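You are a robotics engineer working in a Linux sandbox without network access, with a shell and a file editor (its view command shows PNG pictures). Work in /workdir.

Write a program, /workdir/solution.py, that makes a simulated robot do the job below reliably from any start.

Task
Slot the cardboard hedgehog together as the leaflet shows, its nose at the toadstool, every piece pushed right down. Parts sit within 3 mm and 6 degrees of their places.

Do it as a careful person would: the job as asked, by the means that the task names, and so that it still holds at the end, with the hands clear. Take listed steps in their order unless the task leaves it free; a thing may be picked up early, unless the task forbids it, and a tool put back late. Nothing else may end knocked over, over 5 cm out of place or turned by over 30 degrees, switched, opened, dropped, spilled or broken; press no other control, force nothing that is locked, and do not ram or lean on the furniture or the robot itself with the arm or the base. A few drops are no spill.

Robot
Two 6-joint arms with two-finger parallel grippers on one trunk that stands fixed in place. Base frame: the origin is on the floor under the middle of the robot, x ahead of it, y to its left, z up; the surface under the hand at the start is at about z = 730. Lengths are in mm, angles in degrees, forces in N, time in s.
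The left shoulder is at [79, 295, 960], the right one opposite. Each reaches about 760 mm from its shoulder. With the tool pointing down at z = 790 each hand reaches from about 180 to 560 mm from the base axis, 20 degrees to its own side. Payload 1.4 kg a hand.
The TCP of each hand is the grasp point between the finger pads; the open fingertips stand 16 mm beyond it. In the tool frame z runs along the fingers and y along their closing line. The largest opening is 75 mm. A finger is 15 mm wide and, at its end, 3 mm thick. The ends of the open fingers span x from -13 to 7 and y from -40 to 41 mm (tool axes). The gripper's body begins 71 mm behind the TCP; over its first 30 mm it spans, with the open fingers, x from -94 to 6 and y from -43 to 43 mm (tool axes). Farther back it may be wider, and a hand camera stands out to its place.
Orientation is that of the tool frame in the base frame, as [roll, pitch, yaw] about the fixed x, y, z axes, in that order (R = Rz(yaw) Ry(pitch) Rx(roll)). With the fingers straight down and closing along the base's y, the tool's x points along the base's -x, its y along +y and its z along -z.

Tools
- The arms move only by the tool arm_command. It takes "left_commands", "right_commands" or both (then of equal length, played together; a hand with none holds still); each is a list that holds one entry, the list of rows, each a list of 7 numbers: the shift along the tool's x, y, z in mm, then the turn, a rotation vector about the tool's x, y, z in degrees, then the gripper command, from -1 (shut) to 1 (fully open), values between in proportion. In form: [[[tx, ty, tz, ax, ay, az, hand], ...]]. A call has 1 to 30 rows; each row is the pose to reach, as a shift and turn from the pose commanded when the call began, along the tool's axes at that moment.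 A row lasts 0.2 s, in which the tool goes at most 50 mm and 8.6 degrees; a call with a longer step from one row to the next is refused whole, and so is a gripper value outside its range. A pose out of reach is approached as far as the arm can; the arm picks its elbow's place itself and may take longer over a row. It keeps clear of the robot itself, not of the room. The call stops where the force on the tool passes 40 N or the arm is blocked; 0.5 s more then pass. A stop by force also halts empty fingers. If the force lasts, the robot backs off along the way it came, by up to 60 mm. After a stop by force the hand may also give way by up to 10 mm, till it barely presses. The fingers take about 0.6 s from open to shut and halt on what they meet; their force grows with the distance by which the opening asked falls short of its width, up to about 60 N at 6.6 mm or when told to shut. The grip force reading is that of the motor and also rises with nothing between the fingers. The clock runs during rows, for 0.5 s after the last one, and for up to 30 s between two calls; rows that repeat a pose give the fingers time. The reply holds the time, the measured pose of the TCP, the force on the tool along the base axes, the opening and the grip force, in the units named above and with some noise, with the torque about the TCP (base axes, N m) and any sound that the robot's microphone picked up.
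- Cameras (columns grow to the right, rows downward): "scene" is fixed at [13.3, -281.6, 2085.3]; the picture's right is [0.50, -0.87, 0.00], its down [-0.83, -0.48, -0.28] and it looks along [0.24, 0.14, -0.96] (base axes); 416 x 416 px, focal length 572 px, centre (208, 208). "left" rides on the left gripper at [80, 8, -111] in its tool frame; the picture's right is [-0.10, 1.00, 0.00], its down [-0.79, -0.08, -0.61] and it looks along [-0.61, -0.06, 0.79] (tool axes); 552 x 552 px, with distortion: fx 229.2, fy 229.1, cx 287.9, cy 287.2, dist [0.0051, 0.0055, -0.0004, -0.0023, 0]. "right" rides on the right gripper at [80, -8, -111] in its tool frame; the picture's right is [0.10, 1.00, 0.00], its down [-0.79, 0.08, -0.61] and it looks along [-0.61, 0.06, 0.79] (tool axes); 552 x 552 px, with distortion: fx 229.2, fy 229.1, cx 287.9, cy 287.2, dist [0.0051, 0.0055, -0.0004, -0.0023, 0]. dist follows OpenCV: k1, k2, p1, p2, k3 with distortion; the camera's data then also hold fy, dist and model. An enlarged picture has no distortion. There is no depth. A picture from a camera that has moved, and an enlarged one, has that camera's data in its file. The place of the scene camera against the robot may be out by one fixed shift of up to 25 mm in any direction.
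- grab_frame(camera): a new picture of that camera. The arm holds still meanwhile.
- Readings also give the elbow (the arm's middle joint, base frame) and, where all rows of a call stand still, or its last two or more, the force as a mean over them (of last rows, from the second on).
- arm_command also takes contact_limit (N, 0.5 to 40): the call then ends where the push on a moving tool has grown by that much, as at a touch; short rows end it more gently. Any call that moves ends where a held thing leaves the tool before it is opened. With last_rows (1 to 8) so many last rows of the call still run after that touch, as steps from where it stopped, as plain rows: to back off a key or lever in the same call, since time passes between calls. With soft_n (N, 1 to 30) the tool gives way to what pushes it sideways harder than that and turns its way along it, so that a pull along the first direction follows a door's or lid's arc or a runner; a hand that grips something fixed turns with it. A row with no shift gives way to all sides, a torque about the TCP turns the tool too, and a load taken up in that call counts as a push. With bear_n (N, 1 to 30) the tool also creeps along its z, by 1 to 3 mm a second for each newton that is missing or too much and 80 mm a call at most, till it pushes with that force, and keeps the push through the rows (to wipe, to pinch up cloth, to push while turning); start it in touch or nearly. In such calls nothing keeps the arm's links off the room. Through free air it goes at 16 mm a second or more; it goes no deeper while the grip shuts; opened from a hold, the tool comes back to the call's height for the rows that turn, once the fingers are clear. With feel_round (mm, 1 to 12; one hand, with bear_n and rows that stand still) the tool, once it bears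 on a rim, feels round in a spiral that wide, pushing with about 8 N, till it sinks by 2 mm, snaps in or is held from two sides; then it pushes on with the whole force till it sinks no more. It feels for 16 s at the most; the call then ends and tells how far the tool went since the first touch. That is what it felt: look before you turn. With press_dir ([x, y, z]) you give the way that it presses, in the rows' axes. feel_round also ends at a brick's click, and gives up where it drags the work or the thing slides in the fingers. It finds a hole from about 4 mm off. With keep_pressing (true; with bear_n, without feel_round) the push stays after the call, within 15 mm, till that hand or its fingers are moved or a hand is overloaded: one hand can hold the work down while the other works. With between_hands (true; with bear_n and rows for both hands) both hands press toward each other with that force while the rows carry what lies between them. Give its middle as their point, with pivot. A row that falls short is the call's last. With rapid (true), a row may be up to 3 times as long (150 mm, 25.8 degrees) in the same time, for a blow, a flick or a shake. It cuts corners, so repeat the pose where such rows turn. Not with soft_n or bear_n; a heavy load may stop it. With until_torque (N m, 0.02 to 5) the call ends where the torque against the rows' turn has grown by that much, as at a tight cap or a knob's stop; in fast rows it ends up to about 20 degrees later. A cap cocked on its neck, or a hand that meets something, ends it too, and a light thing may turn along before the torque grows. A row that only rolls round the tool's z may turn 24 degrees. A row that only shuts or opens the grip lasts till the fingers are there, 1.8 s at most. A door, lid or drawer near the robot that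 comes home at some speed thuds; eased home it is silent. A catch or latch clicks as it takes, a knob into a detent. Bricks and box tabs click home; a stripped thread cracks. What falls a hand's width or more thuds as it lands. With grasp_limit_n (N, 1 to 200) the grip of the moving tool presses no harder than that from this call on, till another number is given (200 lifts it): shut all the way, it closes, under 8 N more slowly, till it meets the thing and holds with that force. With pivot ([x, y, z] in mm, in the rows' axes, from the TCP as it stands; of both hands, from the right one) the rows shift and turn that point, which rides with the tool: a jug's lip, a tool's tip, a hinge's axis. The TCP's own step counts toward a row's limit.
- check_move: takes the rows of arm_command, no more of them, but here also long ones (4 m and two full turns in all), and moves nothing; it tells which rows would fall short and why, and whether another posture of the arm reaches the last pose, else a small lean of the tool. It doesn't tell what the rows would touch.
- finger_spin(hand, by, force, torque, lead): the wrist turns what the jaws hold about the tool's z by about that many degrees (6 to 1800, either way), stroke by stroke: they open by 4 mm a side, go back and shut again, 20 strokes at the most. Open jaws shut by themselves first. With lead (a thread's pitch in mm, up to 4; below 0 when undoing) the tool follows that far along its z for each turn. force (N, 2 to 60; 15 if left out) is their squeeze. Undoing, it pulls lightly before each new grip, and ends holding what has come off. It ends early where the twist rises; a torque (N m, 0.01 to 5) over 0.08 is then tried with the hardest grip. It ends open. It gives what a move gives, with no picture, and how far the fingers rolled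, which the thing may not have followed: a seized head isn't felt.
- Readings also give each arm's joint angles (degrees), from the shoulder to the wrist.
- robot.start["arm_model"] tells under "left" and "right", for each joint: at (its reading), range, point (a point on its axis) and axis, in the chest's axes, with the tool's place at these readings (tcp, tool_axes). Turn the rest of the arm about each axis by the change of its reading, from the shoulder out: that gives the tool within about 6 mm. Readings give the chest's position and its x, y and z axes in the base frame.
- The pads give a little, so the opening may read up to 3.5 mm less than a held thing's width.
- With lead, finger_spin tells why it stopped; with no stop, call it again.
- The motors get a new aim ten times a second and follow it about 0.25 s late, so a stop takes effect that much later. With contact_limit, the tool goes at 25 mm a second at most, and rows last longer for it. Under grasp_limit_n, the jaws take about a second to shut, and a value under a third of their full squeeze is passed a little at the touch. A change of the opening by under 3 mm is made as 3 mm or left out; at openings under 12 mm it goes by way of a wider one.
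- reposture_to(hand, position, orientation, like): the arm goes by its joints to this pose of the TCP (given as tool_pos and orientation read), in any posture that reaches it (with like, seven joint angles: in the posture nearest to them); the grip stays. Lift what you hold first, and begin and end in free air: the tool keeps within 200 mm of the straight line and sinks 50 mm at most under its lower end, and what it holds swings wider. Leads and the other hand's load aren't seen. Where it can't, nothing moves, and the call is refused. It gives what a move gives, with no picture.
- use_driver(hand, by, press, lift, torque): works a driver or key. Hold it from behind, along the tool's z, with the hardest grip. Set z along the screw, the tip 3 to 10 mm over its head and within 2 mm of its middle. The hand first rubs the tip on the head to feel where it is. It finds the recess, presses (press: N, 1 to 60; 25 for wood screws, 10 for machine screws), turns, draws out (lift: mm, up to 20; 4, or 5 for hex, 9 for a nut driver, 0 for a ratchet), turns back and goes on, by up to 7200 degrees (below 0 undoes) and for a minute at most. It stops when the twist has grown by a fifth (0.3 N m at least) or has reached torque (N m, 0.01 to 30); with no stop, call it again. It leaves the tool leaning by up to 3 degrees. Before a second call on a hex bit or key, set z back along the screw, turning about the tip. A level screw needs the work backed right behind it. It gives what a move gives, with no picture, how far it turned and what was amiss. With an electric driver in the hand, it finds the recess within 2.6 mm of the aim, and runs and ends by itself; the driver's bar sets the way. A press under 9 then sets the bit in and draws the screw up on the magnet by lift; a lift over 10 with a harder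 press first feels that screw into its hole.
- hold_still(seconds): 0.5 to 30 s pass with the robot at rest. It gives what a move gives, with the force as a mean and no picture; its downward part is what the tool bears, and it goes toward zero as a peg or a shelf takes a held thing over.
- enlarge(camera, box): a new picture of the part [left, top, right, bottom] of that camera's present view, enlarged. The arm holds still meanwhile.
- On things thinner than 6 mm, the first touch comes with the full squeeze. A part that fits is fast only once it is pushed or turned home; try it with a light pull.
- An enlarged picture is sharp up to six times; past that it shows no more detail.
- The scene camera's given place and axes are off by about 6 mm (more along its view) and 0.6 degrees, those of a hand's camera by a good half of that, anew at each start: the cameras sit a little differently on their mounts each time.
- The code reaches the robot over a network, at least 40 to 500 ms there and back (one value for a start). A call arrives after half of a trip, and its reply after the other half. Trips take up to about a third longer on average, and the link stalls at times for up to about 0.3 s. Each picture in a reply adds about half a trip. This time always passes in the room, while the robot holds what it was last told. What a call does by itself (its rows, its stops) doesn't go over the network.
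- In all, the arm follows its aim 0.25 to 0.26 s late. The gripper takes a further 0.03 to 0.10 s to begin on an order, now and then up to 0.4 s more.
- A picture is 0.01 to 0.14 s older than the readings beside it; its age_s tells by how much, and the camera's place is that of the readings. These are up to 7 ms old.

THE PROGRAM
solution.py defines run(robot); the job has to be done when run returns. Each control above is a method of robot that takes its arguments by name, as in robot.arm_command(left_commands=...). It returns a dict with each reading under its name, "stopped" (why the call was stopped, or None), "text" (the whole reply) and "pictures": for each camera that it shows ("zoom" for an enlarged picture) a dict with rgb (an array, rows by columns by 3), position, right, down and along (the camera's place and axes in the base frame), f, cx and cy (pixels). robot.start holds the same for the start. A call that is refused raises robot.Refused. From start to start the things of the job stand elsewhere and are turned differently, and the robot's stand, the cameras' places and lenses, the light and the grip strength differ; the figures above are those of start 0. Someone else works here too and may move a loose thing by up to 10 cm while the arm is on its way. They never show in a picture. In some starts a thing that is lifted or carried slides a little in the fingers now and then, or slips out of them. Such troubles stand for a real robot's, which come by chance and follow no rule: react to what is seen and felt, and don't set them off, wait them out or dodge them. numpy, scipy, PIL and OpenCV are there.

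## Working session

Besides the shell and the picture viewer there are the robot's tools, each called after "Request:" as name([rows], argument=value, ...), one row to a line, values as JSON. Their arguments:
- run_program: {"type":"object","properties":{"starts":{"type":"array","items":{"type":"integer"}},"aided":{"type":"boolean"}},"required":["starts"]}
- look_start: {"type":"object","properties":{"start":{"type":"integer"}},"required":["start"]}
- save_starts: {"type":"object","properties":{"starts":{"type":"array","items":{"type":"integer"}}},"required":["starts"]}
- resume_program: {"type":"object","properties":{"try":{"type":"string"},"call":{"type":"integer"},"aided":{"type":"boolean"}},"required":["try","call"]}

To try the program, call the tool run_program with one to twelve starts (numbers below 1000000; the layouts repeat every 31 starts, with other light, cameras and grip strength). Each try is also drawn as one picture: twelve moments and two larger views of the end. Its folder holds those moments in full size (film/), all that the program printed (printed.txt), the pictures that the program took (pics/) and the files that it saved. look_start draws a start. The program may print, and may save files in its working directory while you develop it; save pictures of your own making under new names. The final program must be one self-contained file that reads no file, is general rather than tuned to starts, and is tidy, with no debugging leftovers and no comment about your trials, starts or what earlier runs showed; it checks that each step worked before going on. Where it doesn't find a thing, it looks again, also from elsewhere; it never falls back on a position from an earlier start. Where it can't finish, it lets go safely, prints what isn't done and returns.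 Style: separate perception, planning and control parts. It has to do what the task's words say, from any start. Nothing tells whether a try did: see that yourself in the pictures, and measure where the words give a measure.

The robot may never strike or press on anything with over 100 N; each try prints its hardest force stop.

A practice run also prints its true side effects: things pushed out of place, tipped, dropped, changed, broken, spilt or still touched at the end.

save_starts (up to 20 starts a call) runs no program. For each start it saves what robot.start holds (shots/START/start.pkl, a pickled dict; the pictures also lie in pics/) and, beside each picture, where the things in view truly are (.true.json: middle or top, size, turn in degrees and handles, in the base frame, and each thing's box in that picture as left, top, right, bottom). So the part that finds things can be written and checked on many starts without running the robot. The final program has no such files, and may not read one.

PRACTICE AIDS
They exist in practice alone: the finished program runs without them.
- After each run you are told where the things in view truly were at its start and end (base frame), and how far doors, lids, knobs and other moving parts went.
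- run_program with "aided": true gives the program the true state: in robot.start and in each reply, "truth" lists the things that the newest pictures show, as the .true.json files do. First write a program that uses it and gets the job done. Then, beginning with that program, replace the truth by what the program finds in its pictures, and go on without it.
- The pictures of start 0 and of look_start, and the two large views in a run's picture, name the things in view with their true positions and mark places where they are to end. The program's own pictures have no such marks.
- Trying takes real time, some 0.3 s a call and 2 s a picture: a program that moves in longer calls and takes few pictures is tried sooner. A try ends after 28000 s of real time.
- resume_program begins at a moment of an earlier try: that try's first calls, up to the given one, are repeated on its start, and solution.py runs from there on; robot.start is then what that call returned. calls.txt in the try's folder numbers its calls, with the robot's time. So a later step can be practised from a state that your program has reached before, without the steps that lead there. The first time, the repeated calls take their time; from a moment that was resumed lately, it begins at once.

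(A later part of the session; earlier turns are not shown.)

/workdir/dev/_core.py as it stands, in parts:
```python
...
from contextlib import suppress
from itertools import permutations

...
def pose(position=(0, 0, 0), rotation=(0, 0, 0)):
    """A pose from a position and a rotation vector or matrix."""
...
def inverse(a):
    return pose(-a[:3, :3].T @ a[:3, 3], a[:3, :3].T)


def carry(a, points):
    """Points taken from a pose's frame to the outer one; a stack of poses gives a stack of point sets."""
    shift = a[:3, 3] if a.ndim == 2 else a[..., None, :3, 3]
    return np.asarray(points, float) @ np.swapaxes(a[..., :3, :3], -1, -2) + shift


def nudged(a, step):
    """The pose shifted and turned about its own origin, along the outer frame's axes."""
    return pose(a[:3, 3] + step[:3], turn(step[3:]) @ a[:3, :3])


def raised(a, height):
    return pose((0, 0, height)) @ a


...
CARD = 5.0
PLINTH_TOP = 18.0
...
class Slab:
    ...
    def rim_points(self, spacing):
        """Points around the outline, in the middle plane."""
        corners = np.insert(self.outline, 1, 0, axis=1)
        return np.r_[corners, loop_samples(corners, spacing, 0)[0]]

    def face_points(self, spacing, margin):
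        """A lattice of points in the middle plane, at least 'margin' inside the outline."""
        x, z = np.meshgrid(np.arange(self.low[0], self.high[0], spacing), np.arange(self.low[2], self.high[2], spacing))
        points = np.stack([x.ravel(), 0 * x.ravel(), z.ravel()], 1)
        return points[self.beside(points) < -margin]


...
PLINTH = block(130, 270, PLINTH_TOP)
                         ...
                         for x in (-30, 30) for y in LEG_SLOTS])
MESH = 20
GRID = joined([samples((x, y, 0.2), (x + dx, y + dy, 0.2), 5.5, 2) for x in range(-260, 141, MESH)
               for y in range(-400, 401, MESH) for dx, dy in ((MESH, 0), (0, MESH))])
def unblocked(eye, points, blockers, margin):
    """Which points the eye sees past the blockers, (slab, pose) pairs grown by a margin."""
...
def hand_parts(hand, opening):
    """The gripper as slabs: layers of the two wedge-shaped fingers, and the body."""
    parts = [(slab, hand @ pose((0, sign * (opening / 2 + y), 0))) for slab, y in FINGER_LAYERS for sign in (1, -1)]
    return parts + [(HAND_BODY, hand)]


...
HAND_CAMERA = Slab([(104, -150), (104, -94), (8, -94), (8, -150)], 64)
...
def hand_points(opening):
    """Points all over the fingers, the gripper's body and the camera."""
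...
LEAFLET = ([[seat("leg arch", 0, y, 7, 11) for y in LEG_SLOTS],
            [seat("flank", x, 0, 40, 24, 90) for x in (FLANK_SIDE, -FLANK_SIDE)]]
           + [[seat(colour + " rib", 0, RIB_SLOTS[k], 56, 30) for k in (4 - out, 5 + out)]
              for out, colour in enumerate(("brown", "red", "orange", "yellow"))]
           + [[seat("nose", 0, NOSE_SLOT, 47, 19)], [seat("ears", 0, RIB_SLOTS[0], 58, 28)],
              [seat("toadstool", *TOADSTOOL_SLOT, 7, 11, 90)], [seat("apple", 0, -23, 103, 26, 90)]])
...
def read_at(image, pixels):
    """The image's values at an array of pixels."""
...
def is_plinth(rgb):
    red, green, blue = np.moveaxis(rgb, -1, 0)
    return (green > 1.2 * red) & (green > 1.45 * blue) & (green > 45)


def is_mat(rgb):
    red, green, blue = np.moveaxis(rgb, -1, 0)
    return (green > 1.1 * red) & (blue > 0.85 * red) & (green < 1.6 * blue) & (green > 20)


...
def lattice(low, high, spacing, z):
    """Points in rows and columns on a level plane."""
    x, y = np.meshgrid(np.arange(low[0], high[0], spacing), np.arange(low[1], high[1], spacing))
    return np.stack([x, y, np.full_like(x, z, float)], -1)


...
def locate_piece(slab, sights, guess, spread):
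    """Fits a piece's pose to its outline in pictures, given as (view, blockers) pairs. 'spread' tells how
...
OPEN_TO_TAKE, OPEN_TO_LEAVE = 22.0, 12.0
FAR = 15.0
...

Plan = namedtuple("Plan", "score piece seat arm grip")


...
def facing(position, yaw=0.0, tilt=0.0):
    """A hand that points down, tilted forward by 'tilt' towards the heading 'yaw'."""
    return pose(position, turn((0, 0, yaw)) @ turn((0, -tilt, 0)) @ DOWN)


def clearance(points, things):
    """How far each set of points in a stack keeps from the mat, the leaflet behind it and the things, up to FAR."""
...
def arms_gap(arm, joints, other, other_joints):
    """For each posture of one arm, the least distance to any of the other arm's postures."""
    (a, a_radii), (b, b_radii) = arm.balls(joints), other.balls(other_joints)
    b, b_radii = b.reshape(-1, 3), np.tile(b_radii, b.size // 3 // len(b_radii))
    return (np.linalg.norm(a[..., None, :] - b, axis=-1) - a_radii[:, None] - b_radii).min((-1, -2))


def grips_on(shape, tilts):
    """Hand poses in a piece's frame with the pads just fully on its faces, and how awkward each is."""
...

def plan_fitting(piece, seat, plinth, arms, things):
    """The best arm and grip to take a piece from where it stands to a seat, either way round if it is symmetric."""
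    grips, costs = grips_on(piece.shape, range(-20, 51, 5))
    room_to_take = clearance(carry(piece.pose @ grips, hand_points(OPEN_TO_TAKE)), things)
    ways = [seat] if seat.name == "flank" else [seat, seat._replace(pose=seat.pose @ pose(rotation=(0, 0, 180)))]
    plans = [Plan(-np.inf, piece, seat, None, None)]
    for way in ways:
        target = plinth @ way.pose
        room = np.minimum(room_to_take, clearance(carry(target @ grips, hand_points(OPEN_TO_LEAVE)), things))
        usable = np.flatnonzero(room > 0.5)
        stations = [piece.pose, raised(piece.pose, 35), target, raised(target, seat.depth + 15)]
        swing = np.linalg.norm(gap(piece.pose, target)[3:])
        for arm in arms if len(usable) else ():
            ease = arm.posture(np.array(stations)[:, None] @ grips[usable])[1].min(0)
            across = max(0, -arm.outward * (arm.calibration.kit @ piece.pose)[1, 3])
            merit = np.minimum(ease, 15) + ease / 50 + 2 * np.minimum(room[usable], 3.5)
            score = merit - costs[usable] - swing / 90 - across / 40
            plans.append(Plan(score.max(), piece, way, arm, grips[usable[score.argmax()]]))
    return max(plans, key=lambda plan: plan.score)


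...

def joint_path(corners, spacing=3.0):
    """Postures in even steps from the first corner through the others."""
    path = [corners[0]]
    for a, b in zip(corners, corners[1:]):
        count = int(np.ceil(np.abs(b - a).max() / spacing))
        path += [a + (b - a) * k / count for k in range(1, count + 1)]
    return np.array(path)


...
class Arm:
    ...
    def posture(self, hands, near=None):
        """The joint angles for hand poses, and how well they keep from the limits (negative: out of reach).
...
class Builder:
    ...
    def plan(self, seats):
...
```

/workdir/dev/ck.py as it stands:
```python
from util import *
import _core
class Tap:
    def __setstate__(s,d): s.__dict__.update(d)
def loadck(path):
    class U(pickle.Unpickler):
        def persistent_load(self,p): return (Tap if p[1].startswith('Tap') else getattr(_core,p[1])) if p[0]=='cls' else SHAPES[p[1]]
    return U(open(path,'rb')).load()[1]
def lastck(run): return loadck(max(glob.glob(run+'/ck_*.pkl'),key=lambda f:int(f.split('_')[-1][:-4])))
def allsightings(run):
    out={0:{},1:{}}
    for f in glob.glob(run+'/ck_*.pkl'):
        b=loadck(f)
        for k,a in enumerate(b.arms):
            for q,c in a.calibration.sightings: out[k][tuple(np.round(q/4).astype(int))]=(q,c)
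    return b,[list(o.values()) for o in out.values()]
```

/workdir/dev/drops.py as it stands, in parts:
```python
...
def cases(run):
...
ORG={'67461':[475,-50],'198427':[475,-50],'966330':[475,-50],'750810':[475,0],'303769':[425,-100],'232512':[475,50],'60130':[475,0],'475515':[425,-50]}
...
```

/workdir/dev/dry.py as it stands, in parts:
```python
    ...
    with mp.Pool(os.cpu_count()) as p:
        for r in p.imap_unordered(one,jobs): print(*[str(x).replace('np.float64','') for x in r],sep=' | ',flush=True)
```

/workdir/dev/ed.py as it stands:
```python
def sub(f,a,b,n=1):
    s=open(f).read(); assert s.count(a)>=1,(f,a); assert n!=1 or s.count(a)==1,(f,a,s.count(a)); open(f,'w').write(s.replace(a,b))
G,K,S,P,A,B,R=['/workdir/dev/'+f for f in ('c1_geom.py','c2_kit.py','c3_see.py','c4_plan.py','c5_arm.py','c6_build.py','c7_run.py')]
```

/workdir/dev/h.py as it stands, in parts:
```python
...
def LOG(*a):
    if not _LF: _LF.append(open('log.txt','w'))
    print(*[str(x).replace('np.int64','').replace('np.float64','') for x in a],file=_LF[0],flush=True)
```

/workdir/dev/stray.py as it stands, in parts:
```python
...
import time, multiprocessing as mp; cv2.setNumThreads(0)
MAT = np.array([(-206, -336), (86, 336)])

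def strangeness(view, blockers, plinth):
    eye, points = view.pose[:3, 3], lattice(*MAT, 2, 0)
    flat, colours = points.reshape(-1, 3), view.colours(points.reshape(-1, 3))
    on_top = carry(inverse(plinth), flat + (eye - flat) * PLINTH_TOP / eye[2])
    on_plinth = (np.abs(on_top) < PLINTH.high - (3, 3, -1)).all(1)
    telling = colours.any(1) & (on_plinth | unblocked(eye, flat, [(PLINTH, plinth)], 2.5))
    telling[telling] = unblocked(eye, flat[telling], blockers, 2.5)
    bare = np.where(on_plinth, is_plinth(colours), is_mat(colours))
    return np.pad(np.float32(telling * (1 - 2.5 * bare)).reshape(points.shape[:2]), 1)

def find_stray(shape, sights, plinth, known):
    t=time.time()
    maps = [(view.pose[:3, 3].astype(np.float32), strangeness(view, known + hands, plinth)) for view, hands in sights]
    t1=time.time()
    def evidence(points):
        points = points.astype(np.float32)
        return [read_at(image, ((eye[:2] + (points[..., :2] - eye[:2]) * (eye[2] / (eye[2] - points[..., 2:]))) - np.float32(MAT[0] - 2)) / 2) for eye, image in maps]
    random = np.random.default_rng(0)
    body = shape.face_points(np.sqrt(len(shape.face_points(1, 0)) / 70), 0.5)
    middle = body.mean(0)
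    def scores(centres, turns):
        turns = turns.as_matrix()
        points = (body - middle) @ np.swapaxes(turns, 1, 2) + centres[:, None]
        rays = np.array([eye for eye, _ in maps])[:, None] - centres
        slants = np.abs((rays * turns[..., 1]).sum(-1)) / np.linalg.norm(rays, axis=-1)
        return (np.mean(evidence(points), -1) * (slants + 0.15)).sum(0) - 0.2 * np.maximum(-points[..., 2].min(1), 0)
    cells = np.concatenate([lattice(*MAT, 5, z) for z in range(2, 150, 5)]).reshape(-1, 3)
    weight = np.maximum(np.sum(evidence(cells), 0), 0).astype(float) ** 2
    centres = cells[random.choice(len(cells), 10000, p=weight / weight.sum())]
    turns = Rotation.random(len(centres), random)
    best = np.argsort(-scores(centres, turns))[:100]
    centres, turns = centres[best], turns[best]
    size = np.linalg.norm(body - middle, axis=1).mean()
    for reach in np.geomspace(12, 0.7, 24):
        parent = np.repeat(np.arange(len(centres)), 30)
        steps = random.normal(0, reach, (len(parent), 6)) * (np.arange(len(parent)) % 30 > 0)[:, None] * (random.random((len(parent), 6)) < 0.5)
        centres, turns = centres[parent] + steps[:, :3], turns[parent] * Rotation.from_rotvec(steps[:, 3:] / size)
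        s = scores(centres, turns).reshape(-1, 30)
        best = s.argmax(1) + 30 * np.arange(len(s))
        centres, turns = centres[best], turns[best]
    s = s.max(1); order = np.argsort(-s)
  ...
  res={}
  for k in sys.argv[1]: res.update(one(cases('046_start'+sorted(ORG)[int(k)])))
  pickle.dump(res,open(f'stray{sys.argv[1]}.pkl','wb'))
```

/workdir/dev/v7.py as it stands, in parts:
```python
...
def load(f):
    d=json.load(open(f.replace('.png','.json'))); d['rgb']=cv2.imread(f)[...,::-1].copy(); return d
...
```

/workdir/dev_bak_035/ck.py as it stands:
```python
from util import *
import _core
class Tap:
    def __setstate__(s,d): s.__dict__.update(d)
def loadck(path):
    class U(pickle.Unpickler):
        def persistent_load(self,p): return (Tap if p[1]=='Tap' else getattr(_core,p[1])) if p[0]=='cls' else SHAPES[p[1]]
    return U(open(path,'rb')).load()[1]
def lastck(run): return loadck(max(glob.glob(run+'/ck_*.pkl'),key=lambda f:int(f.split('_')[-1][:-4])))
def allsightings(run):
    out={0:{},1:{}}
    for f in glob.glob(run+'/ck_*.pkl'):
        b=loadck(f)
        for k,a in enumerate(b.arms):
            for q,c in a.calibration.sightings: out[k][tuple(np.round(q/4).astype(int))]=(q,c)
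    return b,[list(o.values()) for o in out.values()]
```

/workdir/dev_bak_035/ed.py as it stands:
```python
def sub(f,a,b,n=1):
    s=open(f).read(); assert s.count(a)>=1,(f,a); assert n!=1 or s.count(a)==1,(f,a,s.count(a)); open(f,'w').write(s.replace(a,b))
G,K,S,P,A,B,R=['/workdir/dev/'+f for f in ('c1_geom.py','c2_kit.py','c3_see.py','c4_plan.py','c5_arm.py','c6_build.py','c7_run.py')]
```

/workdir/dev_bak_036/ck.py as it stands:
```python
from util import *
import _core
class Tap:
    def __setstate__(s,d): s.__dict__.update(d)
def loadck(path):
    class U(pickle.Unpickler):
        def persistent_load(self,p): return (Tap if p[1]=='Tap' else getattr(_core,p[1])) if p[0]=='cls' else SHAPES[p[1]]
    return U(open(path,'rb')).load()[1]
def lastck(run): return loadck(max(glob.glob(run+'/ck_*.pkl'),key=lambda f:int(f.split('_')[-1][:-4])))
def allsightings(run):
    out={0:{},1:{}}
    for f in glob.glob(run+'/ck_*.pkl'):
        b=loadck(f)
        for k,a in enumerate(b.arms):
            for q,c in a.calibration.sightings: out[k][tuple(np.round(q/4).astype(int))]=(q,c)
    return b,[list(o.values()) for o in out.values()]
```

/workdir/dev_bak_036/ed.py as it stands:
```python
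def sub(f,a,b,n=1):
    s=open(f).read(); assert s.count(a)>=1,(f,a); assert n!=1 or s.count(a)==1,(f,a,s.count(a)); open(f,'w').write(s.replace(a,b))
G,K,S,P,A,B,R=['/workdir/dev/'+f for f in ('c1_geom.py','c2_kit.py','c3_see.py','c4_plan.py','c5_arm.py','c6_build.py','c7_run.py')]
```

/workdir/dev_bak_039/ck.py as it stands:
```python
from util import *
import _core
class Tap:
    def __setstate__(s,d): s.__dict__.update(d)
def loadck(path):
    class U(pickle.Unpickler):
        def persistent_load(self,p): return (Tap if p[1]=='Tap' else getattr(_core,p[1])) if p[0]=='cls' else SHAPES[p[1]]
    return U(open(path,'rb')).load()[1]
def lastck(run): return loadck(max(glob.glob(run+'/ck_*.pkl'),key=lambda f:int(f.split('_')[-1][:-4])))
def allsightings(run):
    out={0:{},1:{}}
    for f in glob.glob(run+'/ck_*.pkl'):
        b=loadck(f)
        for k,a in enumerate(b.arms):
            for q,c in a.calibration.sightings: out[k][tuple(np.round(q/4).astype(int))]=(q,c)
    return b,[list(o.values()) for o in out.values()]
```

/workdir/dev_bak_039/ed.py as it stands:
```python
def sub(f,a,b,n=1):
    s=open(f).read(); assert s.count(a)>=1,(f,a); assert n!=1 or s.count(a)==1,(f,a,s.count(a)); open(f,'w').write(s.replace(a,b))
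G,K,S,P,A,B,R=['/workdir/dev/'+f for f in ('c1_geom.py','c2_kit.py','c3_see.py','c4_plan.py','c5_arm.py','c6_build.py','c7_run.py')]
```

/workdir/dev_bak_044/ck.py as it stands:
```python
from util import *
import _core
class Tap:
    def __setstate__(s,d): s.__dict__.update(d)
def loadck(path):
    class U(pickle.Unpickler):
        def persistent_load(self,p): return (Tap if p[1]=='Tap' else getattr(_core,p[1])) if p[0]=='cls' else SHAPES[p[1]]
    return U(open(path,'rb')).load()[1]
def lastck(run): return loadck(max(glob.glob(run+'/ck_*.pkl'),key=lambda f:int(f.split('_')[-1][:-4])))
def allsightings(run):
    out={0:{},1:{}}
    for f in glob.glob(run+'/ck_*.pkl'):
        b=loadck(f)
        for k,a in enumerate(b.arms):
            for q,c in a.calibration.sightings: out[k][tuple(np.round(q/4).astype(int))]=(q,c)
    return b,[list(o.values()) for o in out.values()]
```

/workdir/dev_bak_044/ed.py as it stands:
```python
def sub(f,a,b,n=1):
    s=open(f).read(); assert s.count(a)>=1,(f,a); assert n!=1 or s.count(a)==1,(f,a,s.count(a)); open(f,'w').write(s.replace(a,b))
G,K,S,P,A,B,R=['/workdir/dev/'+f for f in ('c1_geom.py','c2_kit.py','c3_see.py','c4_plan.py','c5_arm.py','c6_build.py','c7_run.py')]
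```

```bash
cd /workdir/dev && cat > e47.py <<'E'
from ed import *
sub(G,'from itertools import permutations','from itertools import permutations, product')
sub(K,'''MESH = 20
''','''MAT = np.array([(-206, -336), (86, 336)])
MESH = 20
''')
s=open(S).read().rstrip('\n')+'''


def strangeness(view, blockers, plinth):
    """For the lines of sight to a lattice on the mat: positive where something unknown hides the mat or
    the plinth, negative where they show, and 0 where the picture doesn't tell."""
    eye, grid = view.pose[:3, 3], lattice(*MAT, 2, 0)
    points = grid.reshape(-1, 3)
    colours = view.colours(points)
    on_top = carry(inverse(plinth), points + (eye - points) * PLINTH_TOP / eye[2])
    on_plinth = (np.abs(on_top[:, :2]) < PLINTH.high[:2] - 3).all(1)
    telling = colours.any(1) & (on_plinth | unblocked(eye, points, [(PLINTH, plinth)], 2.5))
    telling[telling] = unblocked(eye, points[telling], blockers, 2.5)
    bare = np.where(on_plinth, is_plinth(colours), is_mat(colours))
    return np.pad(np.float32(telling * (1 - 2.5 * bare)).reshape(grid.shape[:2]), 1)


def stray_poses(shape, sights, plinth):
    """Rough poses in which a piece covers much of what is strange in the pictures, the best first.
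    They come from a hundred random searches in ever finer steps."""
    eyes = np.float32([view.pose[:3, 3] for view, _ in sights])
    images = [strangeness(view, blockers, plinth) for view, blockers in sights]
    body = shape.face_points(np.sqrt(len(shape.face_points(1, 0)) / 70), 0.5)
    middle, random = body.mean(0), np.random.default_rng(0)

    def evidence(points):
        return [read_at(image, (eye[:2] + (points[..., :2] - eye[:2]) * eye[2] / (eye[2] - points[..., 2:])
                                - MAT[0]) / 2 + 1) for eye, image in zip(eyes, images)]

    def scores(centres, turns):
        turns, rays = turns.as_matrix(), eyes[:, None] - centres
        points = np.float32((body - middle) @ np.swapaxes(turns, 1, 2) + centres[:, None])
        slants = np.abs((rays * turns[..., 1]).sum(-1)) / np.linalg.norm(rays, axis=-1)
        return (np.mean(evidence(points), -1) * (slants + 0.15)).sum(0) + 0.2 * np.minimum(points[..., 2].min(1), 0)

    cells = np.concatenate([lattice(*MAT, 5, z) for z in range(2, 150, 5)]).reshape(-1, 3)
    weights = np.maximum(np.sum(evidence(cells), 0, float), 0.01) ** 2
    centres, turns = random.choice(cells, 10000, p=weights / weights.sum()), Rotation.random(10000, random)
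    best = np.argsort(-scores(centres, turns))[:100]
    for reach in np.geomspace(12, 0.7, 24):
        parents, steps = np.repeat(best, 30), random.normal(0, reach, (3000, 6)) * random.integers(0, 2, (3000, 6))
        steps[::30] = 0
        centres = centres[parents] + steps[:, :3]
        turns = turns[parents] * Rotation.from_rotvec(steps[:, 3:] / np.linalg.norm(body.std(0)))
        score = scores(centres, turns)
        best = score.reshape(100, 30).argmax(1) + 30 * np.arange(100)
    return [pose(centres[k], turns[k].as_matrix()) @ pose(-middle) for k in best[np.argsort(-score[best])]]


def find_stray(shape, sights, plinth, last_seen):
    """Finds a piece that may lie anywhere and anyhow. Gives its pose, and the share of its outline in the
    pictures that show it best."""
    rim, guesses = shape.rim_points(10), [last_seen]
    for place in stray_poses(shape, sights, plinth):
        if all(np.abs(shape.distance(carry(inverse(other) @ place, rim))).mean() > 2.5 for other in guesses):
            guesses.append(place)
    sights = [(view, blockers + [(PLINTH, plinth)]) for view, blockers in sights]
    fits = [locate_piece(shape, sights, guess, [2, 2, 2, 3, 3, 3]) for guess in guesses[:10]]
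    fits = [(place, np.sort(shares)[-max(len(shares) // 4, 1):].mean()) for place, shares in fits]
    LOG('strays', [round(f[1],2) for f in fits])
    return max(fits, key=lambda fit: fit[1])
'''
open(S,'w').write(s)

sub(P,'''Plan = namedtuple("Plan", "score piece seat arm grip")
''','''Plan = namedtuple("Plan", "score piece seat arm grip span", defaults=[CARD])
Handover = namedtuple("Handover", "score giving taking meeting")
''')
sub(P,'''def plan_fitting(piece, seat, plinth, arms, things):
    """The best arm and grip to take a piece from where it stands to a seat, either way round if it is symmetric."""
''','''def grips_across(piece):
    """Hand poses in a lying piece's frame with the fingertips at two opposite edges, each with their distance."""
    rim = carry(piece.pose, piece.shape.rim_points(1))
    for yaw, tilt in product(range(0, 360, 10), (0, 15)):
        above = facing(rim.mean(0), yaw, tilt)
        points = carry(inverse(above), rim)
        for offset in range(-60, 61, 3):
            strips = [points[np.abs(points[:, 0] - offset - shift) < 4] for shift in (0, -2.5, 2.5)]
            if all(map(len, strips)):
                ends = np.array([strip[[strip[:, 1].argmin(), strip[:, 1].argmax()]] for strip in strips])
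                _, span, step = np.ptp(ends[0], axis=0)
                if np.ptp(ends[..., 1], axis=0).max() < 1.3 and 15 < span < 66 and step < 0.5 * span:
                    tips = (offset, ends[0, :, 1].mean(), ends[0, :, 2].max() - 16)
                    yield from ((inverse(piece.pose) @ above @ pose(tips) @ pose((0, 0, z)), span) for z in (0, 1.5, 5))


def opening_for(span):
    return OPEN_TO_TAKE if span == CARD else min(span + 10, 75)


def both_ways(seat):
    """A symmetric piece may go in either way round."""
    return [seat] if seat.name == "flank" else [seat, seat._replace(pose=seat.pose @ pose(rotation=(0, 0, 180)))]


def merits(arm, grips, stations, room):
    """How well each grip lets an arm take a piece through the stations, given the room that the hand has."""
    ease = arm.posture(np.array(stations)[:, None] @ grips)[1].min(0)
    return np.minimum(ease, 15) + ease / 50 + 2 * np.minimum(room, 3.5)


def plan_fitting(piece, seat, plinth, arms, things):
    """The best arm and grip to take a piece from where it stands to a seat."""
''')
sub(P,'''    ways = [seat] if seat.name == "flank" else [seat, seat._replace(pose=seat.pose @ pose(rotation=(0, 0, 180)))]
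''','')
sub(P,'    for way in ways:\n','    for way in both_ways(seat):\n')
sub(P,'''            ease = arm.posture(np.array(stations)[:, None] @ grips[usable])[1].min(0)
''','')
sub(P,'''            merit = np.minimum(ease, 15) + ease / 50 + 2 * np.minimum(room[usable], 3.5)
            score = merit - costs[usable] - swing / 90 - across / 40
''','''            score = merits(arm, grips[usable], stations, room[usable]) - costs[usable] - swing / 90 - across / 40
''')
sub(P,'''def joint_path(''','''def plan_lifts(piece, arm, things):
    """Plans to lift a stray piece by its faces or its edges, whichever way up; the best first."""
    holds = [(grip, CARD) for grip in grips_on(piece.shape, range(-180, 180, 15))[0]] + list(grips_across(piece))
    holds = [(grip, span) for grip, span in holds if (piece.pose @ grip)[2, 2] < -0.5]
    plans = []
    for grip, span in holds:
        room = clearance(carry(piece.pose @ grip, hand_points(opening_for(span))), things)
        bite = 5 if span == CARD else min(abs(carry(grip, (0, 0, 16))[1]), 5)
        lever = np.linalg.norm(grip[::2, 3] - piece.shape.outline.mean(0))
        if room > 0.3:
            plans.append(Plan(min(room, 2) + bite - lever / 15, piece, None, arm, grip, span))
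    grips = np.array([plan.grip for plan in plans]).reshape(-1, 4, 4)
    gains = merits(arm, grips, [piece.pose, raised(piece.pose, 45)], 0) if plans else []
    return sorted((plan._replace(score=plan.score + gain) for plan, gain in zip(plans, gains) if gain > 1),
                  key=lambda plan: -plan.score)


def plan_takings(piece, seats, arm, scene):
    """For each grip that suits one of the seats, the plan to stand the piece there."""
    grips, costs = grips_on(piece.shape, range(-20, 51, 10))
    best = {}
    for way in (way for seat in seats for way in both_ways(seat)):
        target = scene.plinth @ way.pose
        room = clearance(carry(target @ grips, hand_points(OPEN_TO_LEAVE)), scene.things(but=piece))
        scores = merits(arm, grips, [target, raised(target, way.depth + 15)], room) - costs
        for k in np.flatnonzero((room > 0.5) & (scores > 8)):
            if k not in best or scores[k] > best[k].score:
                best[k] = Plan(scores[k], piece, way, arm, grips[k])
    return list(best.values())


def mat_in_view(hands):
    """For each hand pose, how much of the mat its camera sees from near enough, from 0 to 1 for plenty."""
    rays = lattice(*MAT, 40, 0).reshape(-1, 3) - carry(hands, [(80, 0, -111)])
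    distance = np.linalg.norm(rays, axis=-1)
    ahead = (rays @ (hands[:, :3, :3] @ (-0.3, 0, 0.95))[..., None])[..., 0] / distance
    return np.minimum(((ahead > 0.8) & (distance < 380)).sum(1) / 20, 1)


def plan_handover(piece, seats, arms, scene):
    """How one arm can lift a stray piece and where it can hold it out, so that the other takes it
    with a grip that suits one of the seats. None if there is no way."""
    aloft, things, best = pose((-100, 0, 400)), scene.things(but=piece), None
    hands = np.array([facing((x, y, 190), heading, tilt) @ pose(rotation=(0, 0, roll)) for x, y, heading, tilt, roll in
                      product((-70, -10), (-50, 50), range(-90, 91, 30), (25, 45, 65), range(0, 360, 30))])
    for giver, taker in permutations(arms):
        lifts = plan_lifts(piece, giver, things)
        takings = plan_takings(piece, seats, taker, scene) if lifts else []
        if not takings:
            continue
        postures, ease = taker.posture(hands)
        usable = (ease > 8) & (clearance(carry(hands, hand_points(0)), things) == FAR)
        fingers = carry(aloft @ np.array([plan.grip for plan in takings]), hand_points(OPEN_TO_TAKE + 8))
        for lift in lifts[:60:3]:
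            held = aloft @ lift.grip
            room = clearance(fingers, hand_parts(held, lift.span + 12) + [(HAND_CAMERA, held)])
            scores = np.array([plan.score for plan in takings]) + np.minimum(room, 10) - 100 * (room < 3)
            taking = takings[scores.argmax()]
            meetings = hands[usable] @ inverse(taking.grip)
            others, other_ease = giver.posture(meetings @ lift.grip)
            worth = np.minimum(np.minimum(ease[usable], other_ease), 15)
            worth += 10 * np.minimum(mat_in_view(hands[usable]), mat_in_view(meetings @ lift.grip))
            for k in np.argsort(-worth)[:8]:
                apart = arms_gap(giver, others[k], taker, postures[usable][k])
                score = lift.score + scores.max() + worth[k] + min(apart, 10) / 2
                free = clearance(carry(meetings[k] @ lift.grip, hand_points(lift.span)), things) == FAR
                if free and other_ease[k] > 3 and scores.max() > 0 and (best is None or score > best.score):
                    best = Handover(score, lift, taking, meetings[k])
                    best_info = (giver.side, round(lift.score,1), round(lift.span), round(taking.score,1), room[scores.argmax()].round(1), worth[k].round(1), apart.round(), others[k].round(), postures[usable][k].round())  #DEV
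    LOG('handover', best and best_info)
    return best


def joint_path(''')
E
PYTHONPATH=. python3 e47.py && cat > hand.py <<'E'
from drops import *
import _core,time
_core.LOG=lambda *a: print('    ',*[str(x).replace('np.float64','') for x in a])
res={}
for f in ('0123','4567'): res.update(pickle.load(open(f'stray{f}.pkl','rb')))
todo=[seats[k:] for seats in LEAFLET for k in range(len(seats))]
for k in sys.argv[1]:
  for tag,b,piece,tr,sights in cases('046_start'+sorted(ORG)[int(k)]):
    piece.pose=res[tag]; sh=piece.shape
    if np.linalg.norm(carry(piece.pose,(sh.low+sh.high)/2)-tr['mid'])>4: continue
    seat=[s[0] for s in todo[sum(p.seated for p in b.scene.pieces):] if s[0].name==piece.name][0]
    t=time.time()
    p=plan_fitting(piece,seat,b.scene.plinth,b.arms,b.scene.things(but=piece))
    print(tag,piece.name,tr['tilt'],'direct',round(p.score,1),flush=True)
    if p.score<8:
        h=plan_handover(piece,[seat],b.arms,b.scene); print('     time',round(time.time()-t))
E
export OMP_NUM_THREADS=1 OPENBLAS_NUM_THREADS=1; (timeout 500 python3 hand.py 0123 > s1.txt 2>&1 &) ; sleep 2; timeout 500 python3 hand.py 4567 > s2.txt 2>&1; sleep 10; cat s1.txt s2.txt
```

```text
198427/2 toadstool 90 direct -inf
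     handover None
     time 7
198427/3 apple 0 direct 19.8
232512/0 flank 112 direct -inf
     handover None
     time 16
232512/1 flank 0 direct 20.8
232512/2 brown rib 0 direct 21.3
232512/3 brown rib 0 direct 14.0
303769/0 brown rib 112 direct -inf
     handover None
     time 4
303769/1 red rib 0 direct 10.3
475515/0 yellow rib 0 direct 21.8
475515/1 nose 0 direct 17.5
475515/2 ears 0 direct 18.7
475515/3 toadstool 0 direct 21.3
60130/0 orange rib 0 direct 21.2
60130/2 yellow rib 8 direct 19.1
67461/0 red rib 103 direct -inf
     handover ('left', (20.3), 61, (20.8), (11.9), (25.0), (16.0), array([20., 30., 88., 29., 71., 53.]), array([18., 43., 79., 24., 30., 36.]))
     time 14
67461/1 red rib 0 direct 20.9
67461/2 orange rib 159 direct -inf
     handover ('left', (21.5), 5, (21.2), (11.5), (25.0), (-1.0), array([ 40.,  19., 130., -45.,  63., -34.]), array([  5.,  31., 107.,  32.,  25.,  70.]))
     time 4
67461/3 orange rib 0 direct 21.4
750810/0 brown rib 44 direct -39.5
     handover None
     time 1
750810/1 red rib 0 direct 20.6
750810/2 red rib 90 direct -inf
     handover ('right', (20.5), 58, (20.7), (14.5), (25.0), (18.0), array([ 16.,  19., 103.,  29.,  75.,  67.]), array([ 33.,  19., 120., -22.,  67.,  50.]))
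     time 13
966330/0 leg arch 90 direct -inf
     handover ('right', (14.7), 26, (14.9), (13.8), (25.0), (20.0), array([ 16.,  -6., 146., -20.,  67., -48.]), array([ 41.,  22., 112., -16.,  71.,  22.]))
     time 6
966330/2 flank 68 direct -inf
     handover None
     time 12
966330/3 brown rib 0 direct 18.2
```

```bash
cd /workdir/dev && cat > hand2.py <<'E'
from drops import *
res={}
for f in ('0123','4567'): res.update(pickle.load(open(f'stray{f}.pkl','rb')))
for want in ('198427/2','232512/0','966330/2','303769/0','750810/0'):
  for tag,b,piece,tr,sights in cases('046_start'+want[:-2]):
    if tag!=want: continue
    piece.pose=res[tag]; things=b.scene.things(but=piece)
    g=list(grips_across(piece))
    room=np.array([clearance(carry(piece.pose@x,hand_points(opening_for(s))),things) for x,s in g[::3]])
    room2=np.array([carry(piece.pose@x,hand_points(opening_for(s)))[:,2].min() for x,s in g[::3]])
    print(tag,len(g),np.sort(room)[::-1][:8].round(1),np.sort(room2)[::-1][:8].round(1),carry(piece.pose,piece.shape.rim_points(5))[:,2].min().round(1),[len(plan_lifts(piece,a,things)) for a in b.arms])
E
python3 hand2.py
```

```text
198427/2 528 [2.2 2.2 2.2 2.1 2.1 2.  2.  2. ] [2.2 2.2 2.2 2.2 2.2 2.2 2.2 2.2] 1.3 [61, 0]
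232512/0 1239 [ 3.1  2.2  0.8 -1.4 -1.6 -3.4 -3.9 -4.7] [6.4 6.4 4.7 3.5 3.5 3.3 3.3 3.1] 2.5 [0, 3]
966330/2 1224 [-5.5 -5.8 -5.9 -6.  -6.  -6.  -6.  -6. ] [6.6 6.6 5.  4.8 4.  4.  4.  4. ] 3.9 [0, 0]
303769/0 105 [ 4.5  3.8  2.4  1.7  1.5  0.9 -0.7 -1.1] [73.9 73.9 73.9 73.9 72.  71.3 69.4 55.6] 1.8 [0, 9]
750810/0 3 [-1.7] [78.] 70.6 [0, 0]
```

```bash
cd /workdir/dev && cat > e48.py <<'E'
from ed import *
sub(P,'''    for yaw, tilt in product(range(0, 360, 10), (0, 15)):
        above = facing(rim.mean(0), yaw, tilt)
''','''    slope = np.degrees(np.cross((0, 0, 1), piece.pose[:3, 1] * np.sign(piece.pose[2, 1])))
    for yaw, share in product(range(0, 360, 10), (0, 0.5, 1) if np.linalg.norm(slope) > 6 else (0,)):
        above = nudged(facing(rim.mean(0), yaw), np.r_[0, 0, 0, share * slope])
''')
sub(P,'for offset in range(-60, 61, 3):','for offset in range(-99, 100, 3):')
E
PYTHONPATH=. python3 e48.py; python3 hand2.py; cat > hand3.py <<'E'
from drops import *
res={}
for f in ('0123','4567'): res.update(pickle.load(open(f'stray{f}.pkl','rb')))
todo=[seats[k:] for seats in LEAFLET for k in range(len(seats))]
for want in ('198427/2','303769/0'):
  for tag,b,piece,tr,sights in cases('046_start'+want[:-2]):
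    if tag!=want: continue
    piece.pose=res[tag]; things=b.scene.things(but=piece)
    seat=[s[0] for s in todo[sum(p.seated for p in b.scene.pieces):] if s[0].name==piece.name][0]
    for giver,taker in permutations(b.arms):
        lifts=plan_lifts(piece,giver,things); tk=plan_takings(piece,[seat],taker,b.scene)
        print(tag,giver.side,len(lifts),len(tk))
        if lifts and tk:
            aloft=pose((-100,0,400))
            fingers = carry(aloft @ np.array([plan.grip for plan in tk]), hand_points(OPEN_TO_TAKE + 8))
            for l in lifts[::5]:
                held=aloft@l.grip
                print('  ',round(l.score,1),round(l.span),l.grip[:3,3].round(),l.grip[:3,0].round(1),clearance(fingers, hand_parts(held, l.span + 12) + [(HAND_CAMERA, held)]).max().round(1))
E
python3 hand3.py
```

```text
198427/2 270 [2.2 2.2 2.2 2.1 2.1 2.  2.  2. ] [2.2 2.2 2.2 2.2 2.2 2.2 2.2 2.2] 1.3 [45, 0]
232512/0 3108 [3.1 3.1 2.7 2.5 2.5 2.5 2.2 2.1] [6.4 6.4 6.  6.  4.2 4.  3.5 3.5] 2.5 [16, 21]
966330/2 3108 [5.7 4.5 4.  2.7 2.7 2.6 2.6 2.5] [8.8 8.8 8.5 8.5 7.8 7.8 7.3 7.2] 3.9 [8, 42]
303769/0 396 [ 4.6  4.5  3.8  0.9 -0.5 -0.6 -0.7 -0.8] [85.7 85.4 84.6 84.1 82.5 81.9 80.4 79.7] 1.8 [0, 3]
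750810/0 504 [15.  15.  15.  15.  14.  13.3 10.1  9.8] [92.4 92.3 91.8 91.7 91.7 91.6 91.2 91.2] 70.6 [0, 80]
198427/2 left 45 0
198427/2 right 0 43
303769/0 left 0 82
303769/0 right 3 28
   9.4 5 [4. 0. 0.] [0.9 0.  0.5] 15.0
```

```bash
cd /workdir && cp final_v3.py solution.py
grep -n "^def \|^class " dev/c4_plan.py; grep -n "stray\|strange" dev/c3_see.py | head; diff <(cat dev_bak_044/c6_build.py) dev/c6_build.py | head -5; diff dev_bak_044/c5_arm.py dev/c5_arm.py | head -3; grep -h "CK d" runs/046*/log.txt | tr '\n' ';'
```

```text
16:class Piece:
24:class Scene:
65:def facing(position, yaw=0.0, tilt=0.0):
70:def clearance(points, things):
82:def arms_gap(arm, joints, other, other_joints):
89:def grips_on(shape, tilts):
108:def grips_across(piece):
125:def opening_for(span):
129:def both_ways(seat):
134:def merits(arm, grips, stations, room):
140:def plan_fitting(piece, seat, plinth, arms, things):
158:def plan_step(pieces, seats, arms, scene):
170:def plan_detour(plan, arms, scene):
185:def plan_lifts(piece, arm, things):
202:def plan_takings(piece, seats, arm, scene):
216:def mat_in_view(hands):
224:def plan_handover(piece, seats, arms, scene):
258:def joint_path(corners, spacing=3.0):
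267:def plan_route(arm, goal, body, things, other):
294:def looking_at(point, heading, elevation, distance):
302:def plan_overview(arm, point, elevation):
311:def plan_posts(arm, subjects, things, other, other_postures):
485:def strangeness(view, blockers, plinth):
499:def stray_poses(shape, sights, plinth):
500:    """Rough poses in which a piece covers much of what is strange in the pictures, the best first.
503:    images = [strangeness(view, blockers, plinth) for view, blockers in sights]
531:def find_stray(shape, sights, plinth, last_seen):
535:    for place in stray_poses(shape, sights, plinth):
541:    LOG('strays', [round(f[1],2) for f in fits])
CK d0 call 492;CK d1 call 531;CK d2 call 570;CK d3 call 609;CK d0 call 125;CK d1 call 164;CK d2 call 203;CK d3 call 242;CK d0 call 219;CK d1 call 255;CK d2 call 294;CK d3 call 333;CK d0 call 440;CK d1 call 479;CK d2 call 518;CK d3 call 557;CK d0 call 352;CK d1 call 391;CK d2 call 430;CK d3 call 469;CK d0 call 253;CK d1 call 292;CK d2 call 332;CK d3 call 371;CK d0 call 218;CK d1 call 257;CK d2 call 296;CK d3 call 335;CK d0 call 92;CK d1 call 131;CK d2 call 170;CK d3 call 207;
```

```bash
cd /workdir; cmp solution.py final_v3.py && echo "solution == final_v3"; wc -l dev/c*.py; ls runs | tail -10
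```

```text
solution == final_v3
   156 dev/c1_geom.py
   177 dev/c2_kit.py
   542 dev/c3_see.py
   335 dev/c4_plan.py
   220 dev/c5_arm.py
   479 dev/c6_build.py
    17 dev/c7_run.py
    24 dev/camlib.py
    24 dev/catch.py
    16 dev/ck.py
  1990 total
045_start783920
045_start976658
046_start198427
046_start232512
046_start303769
046_start475515
046_start60130
046_start67461
046_start750810
046_start966330
```

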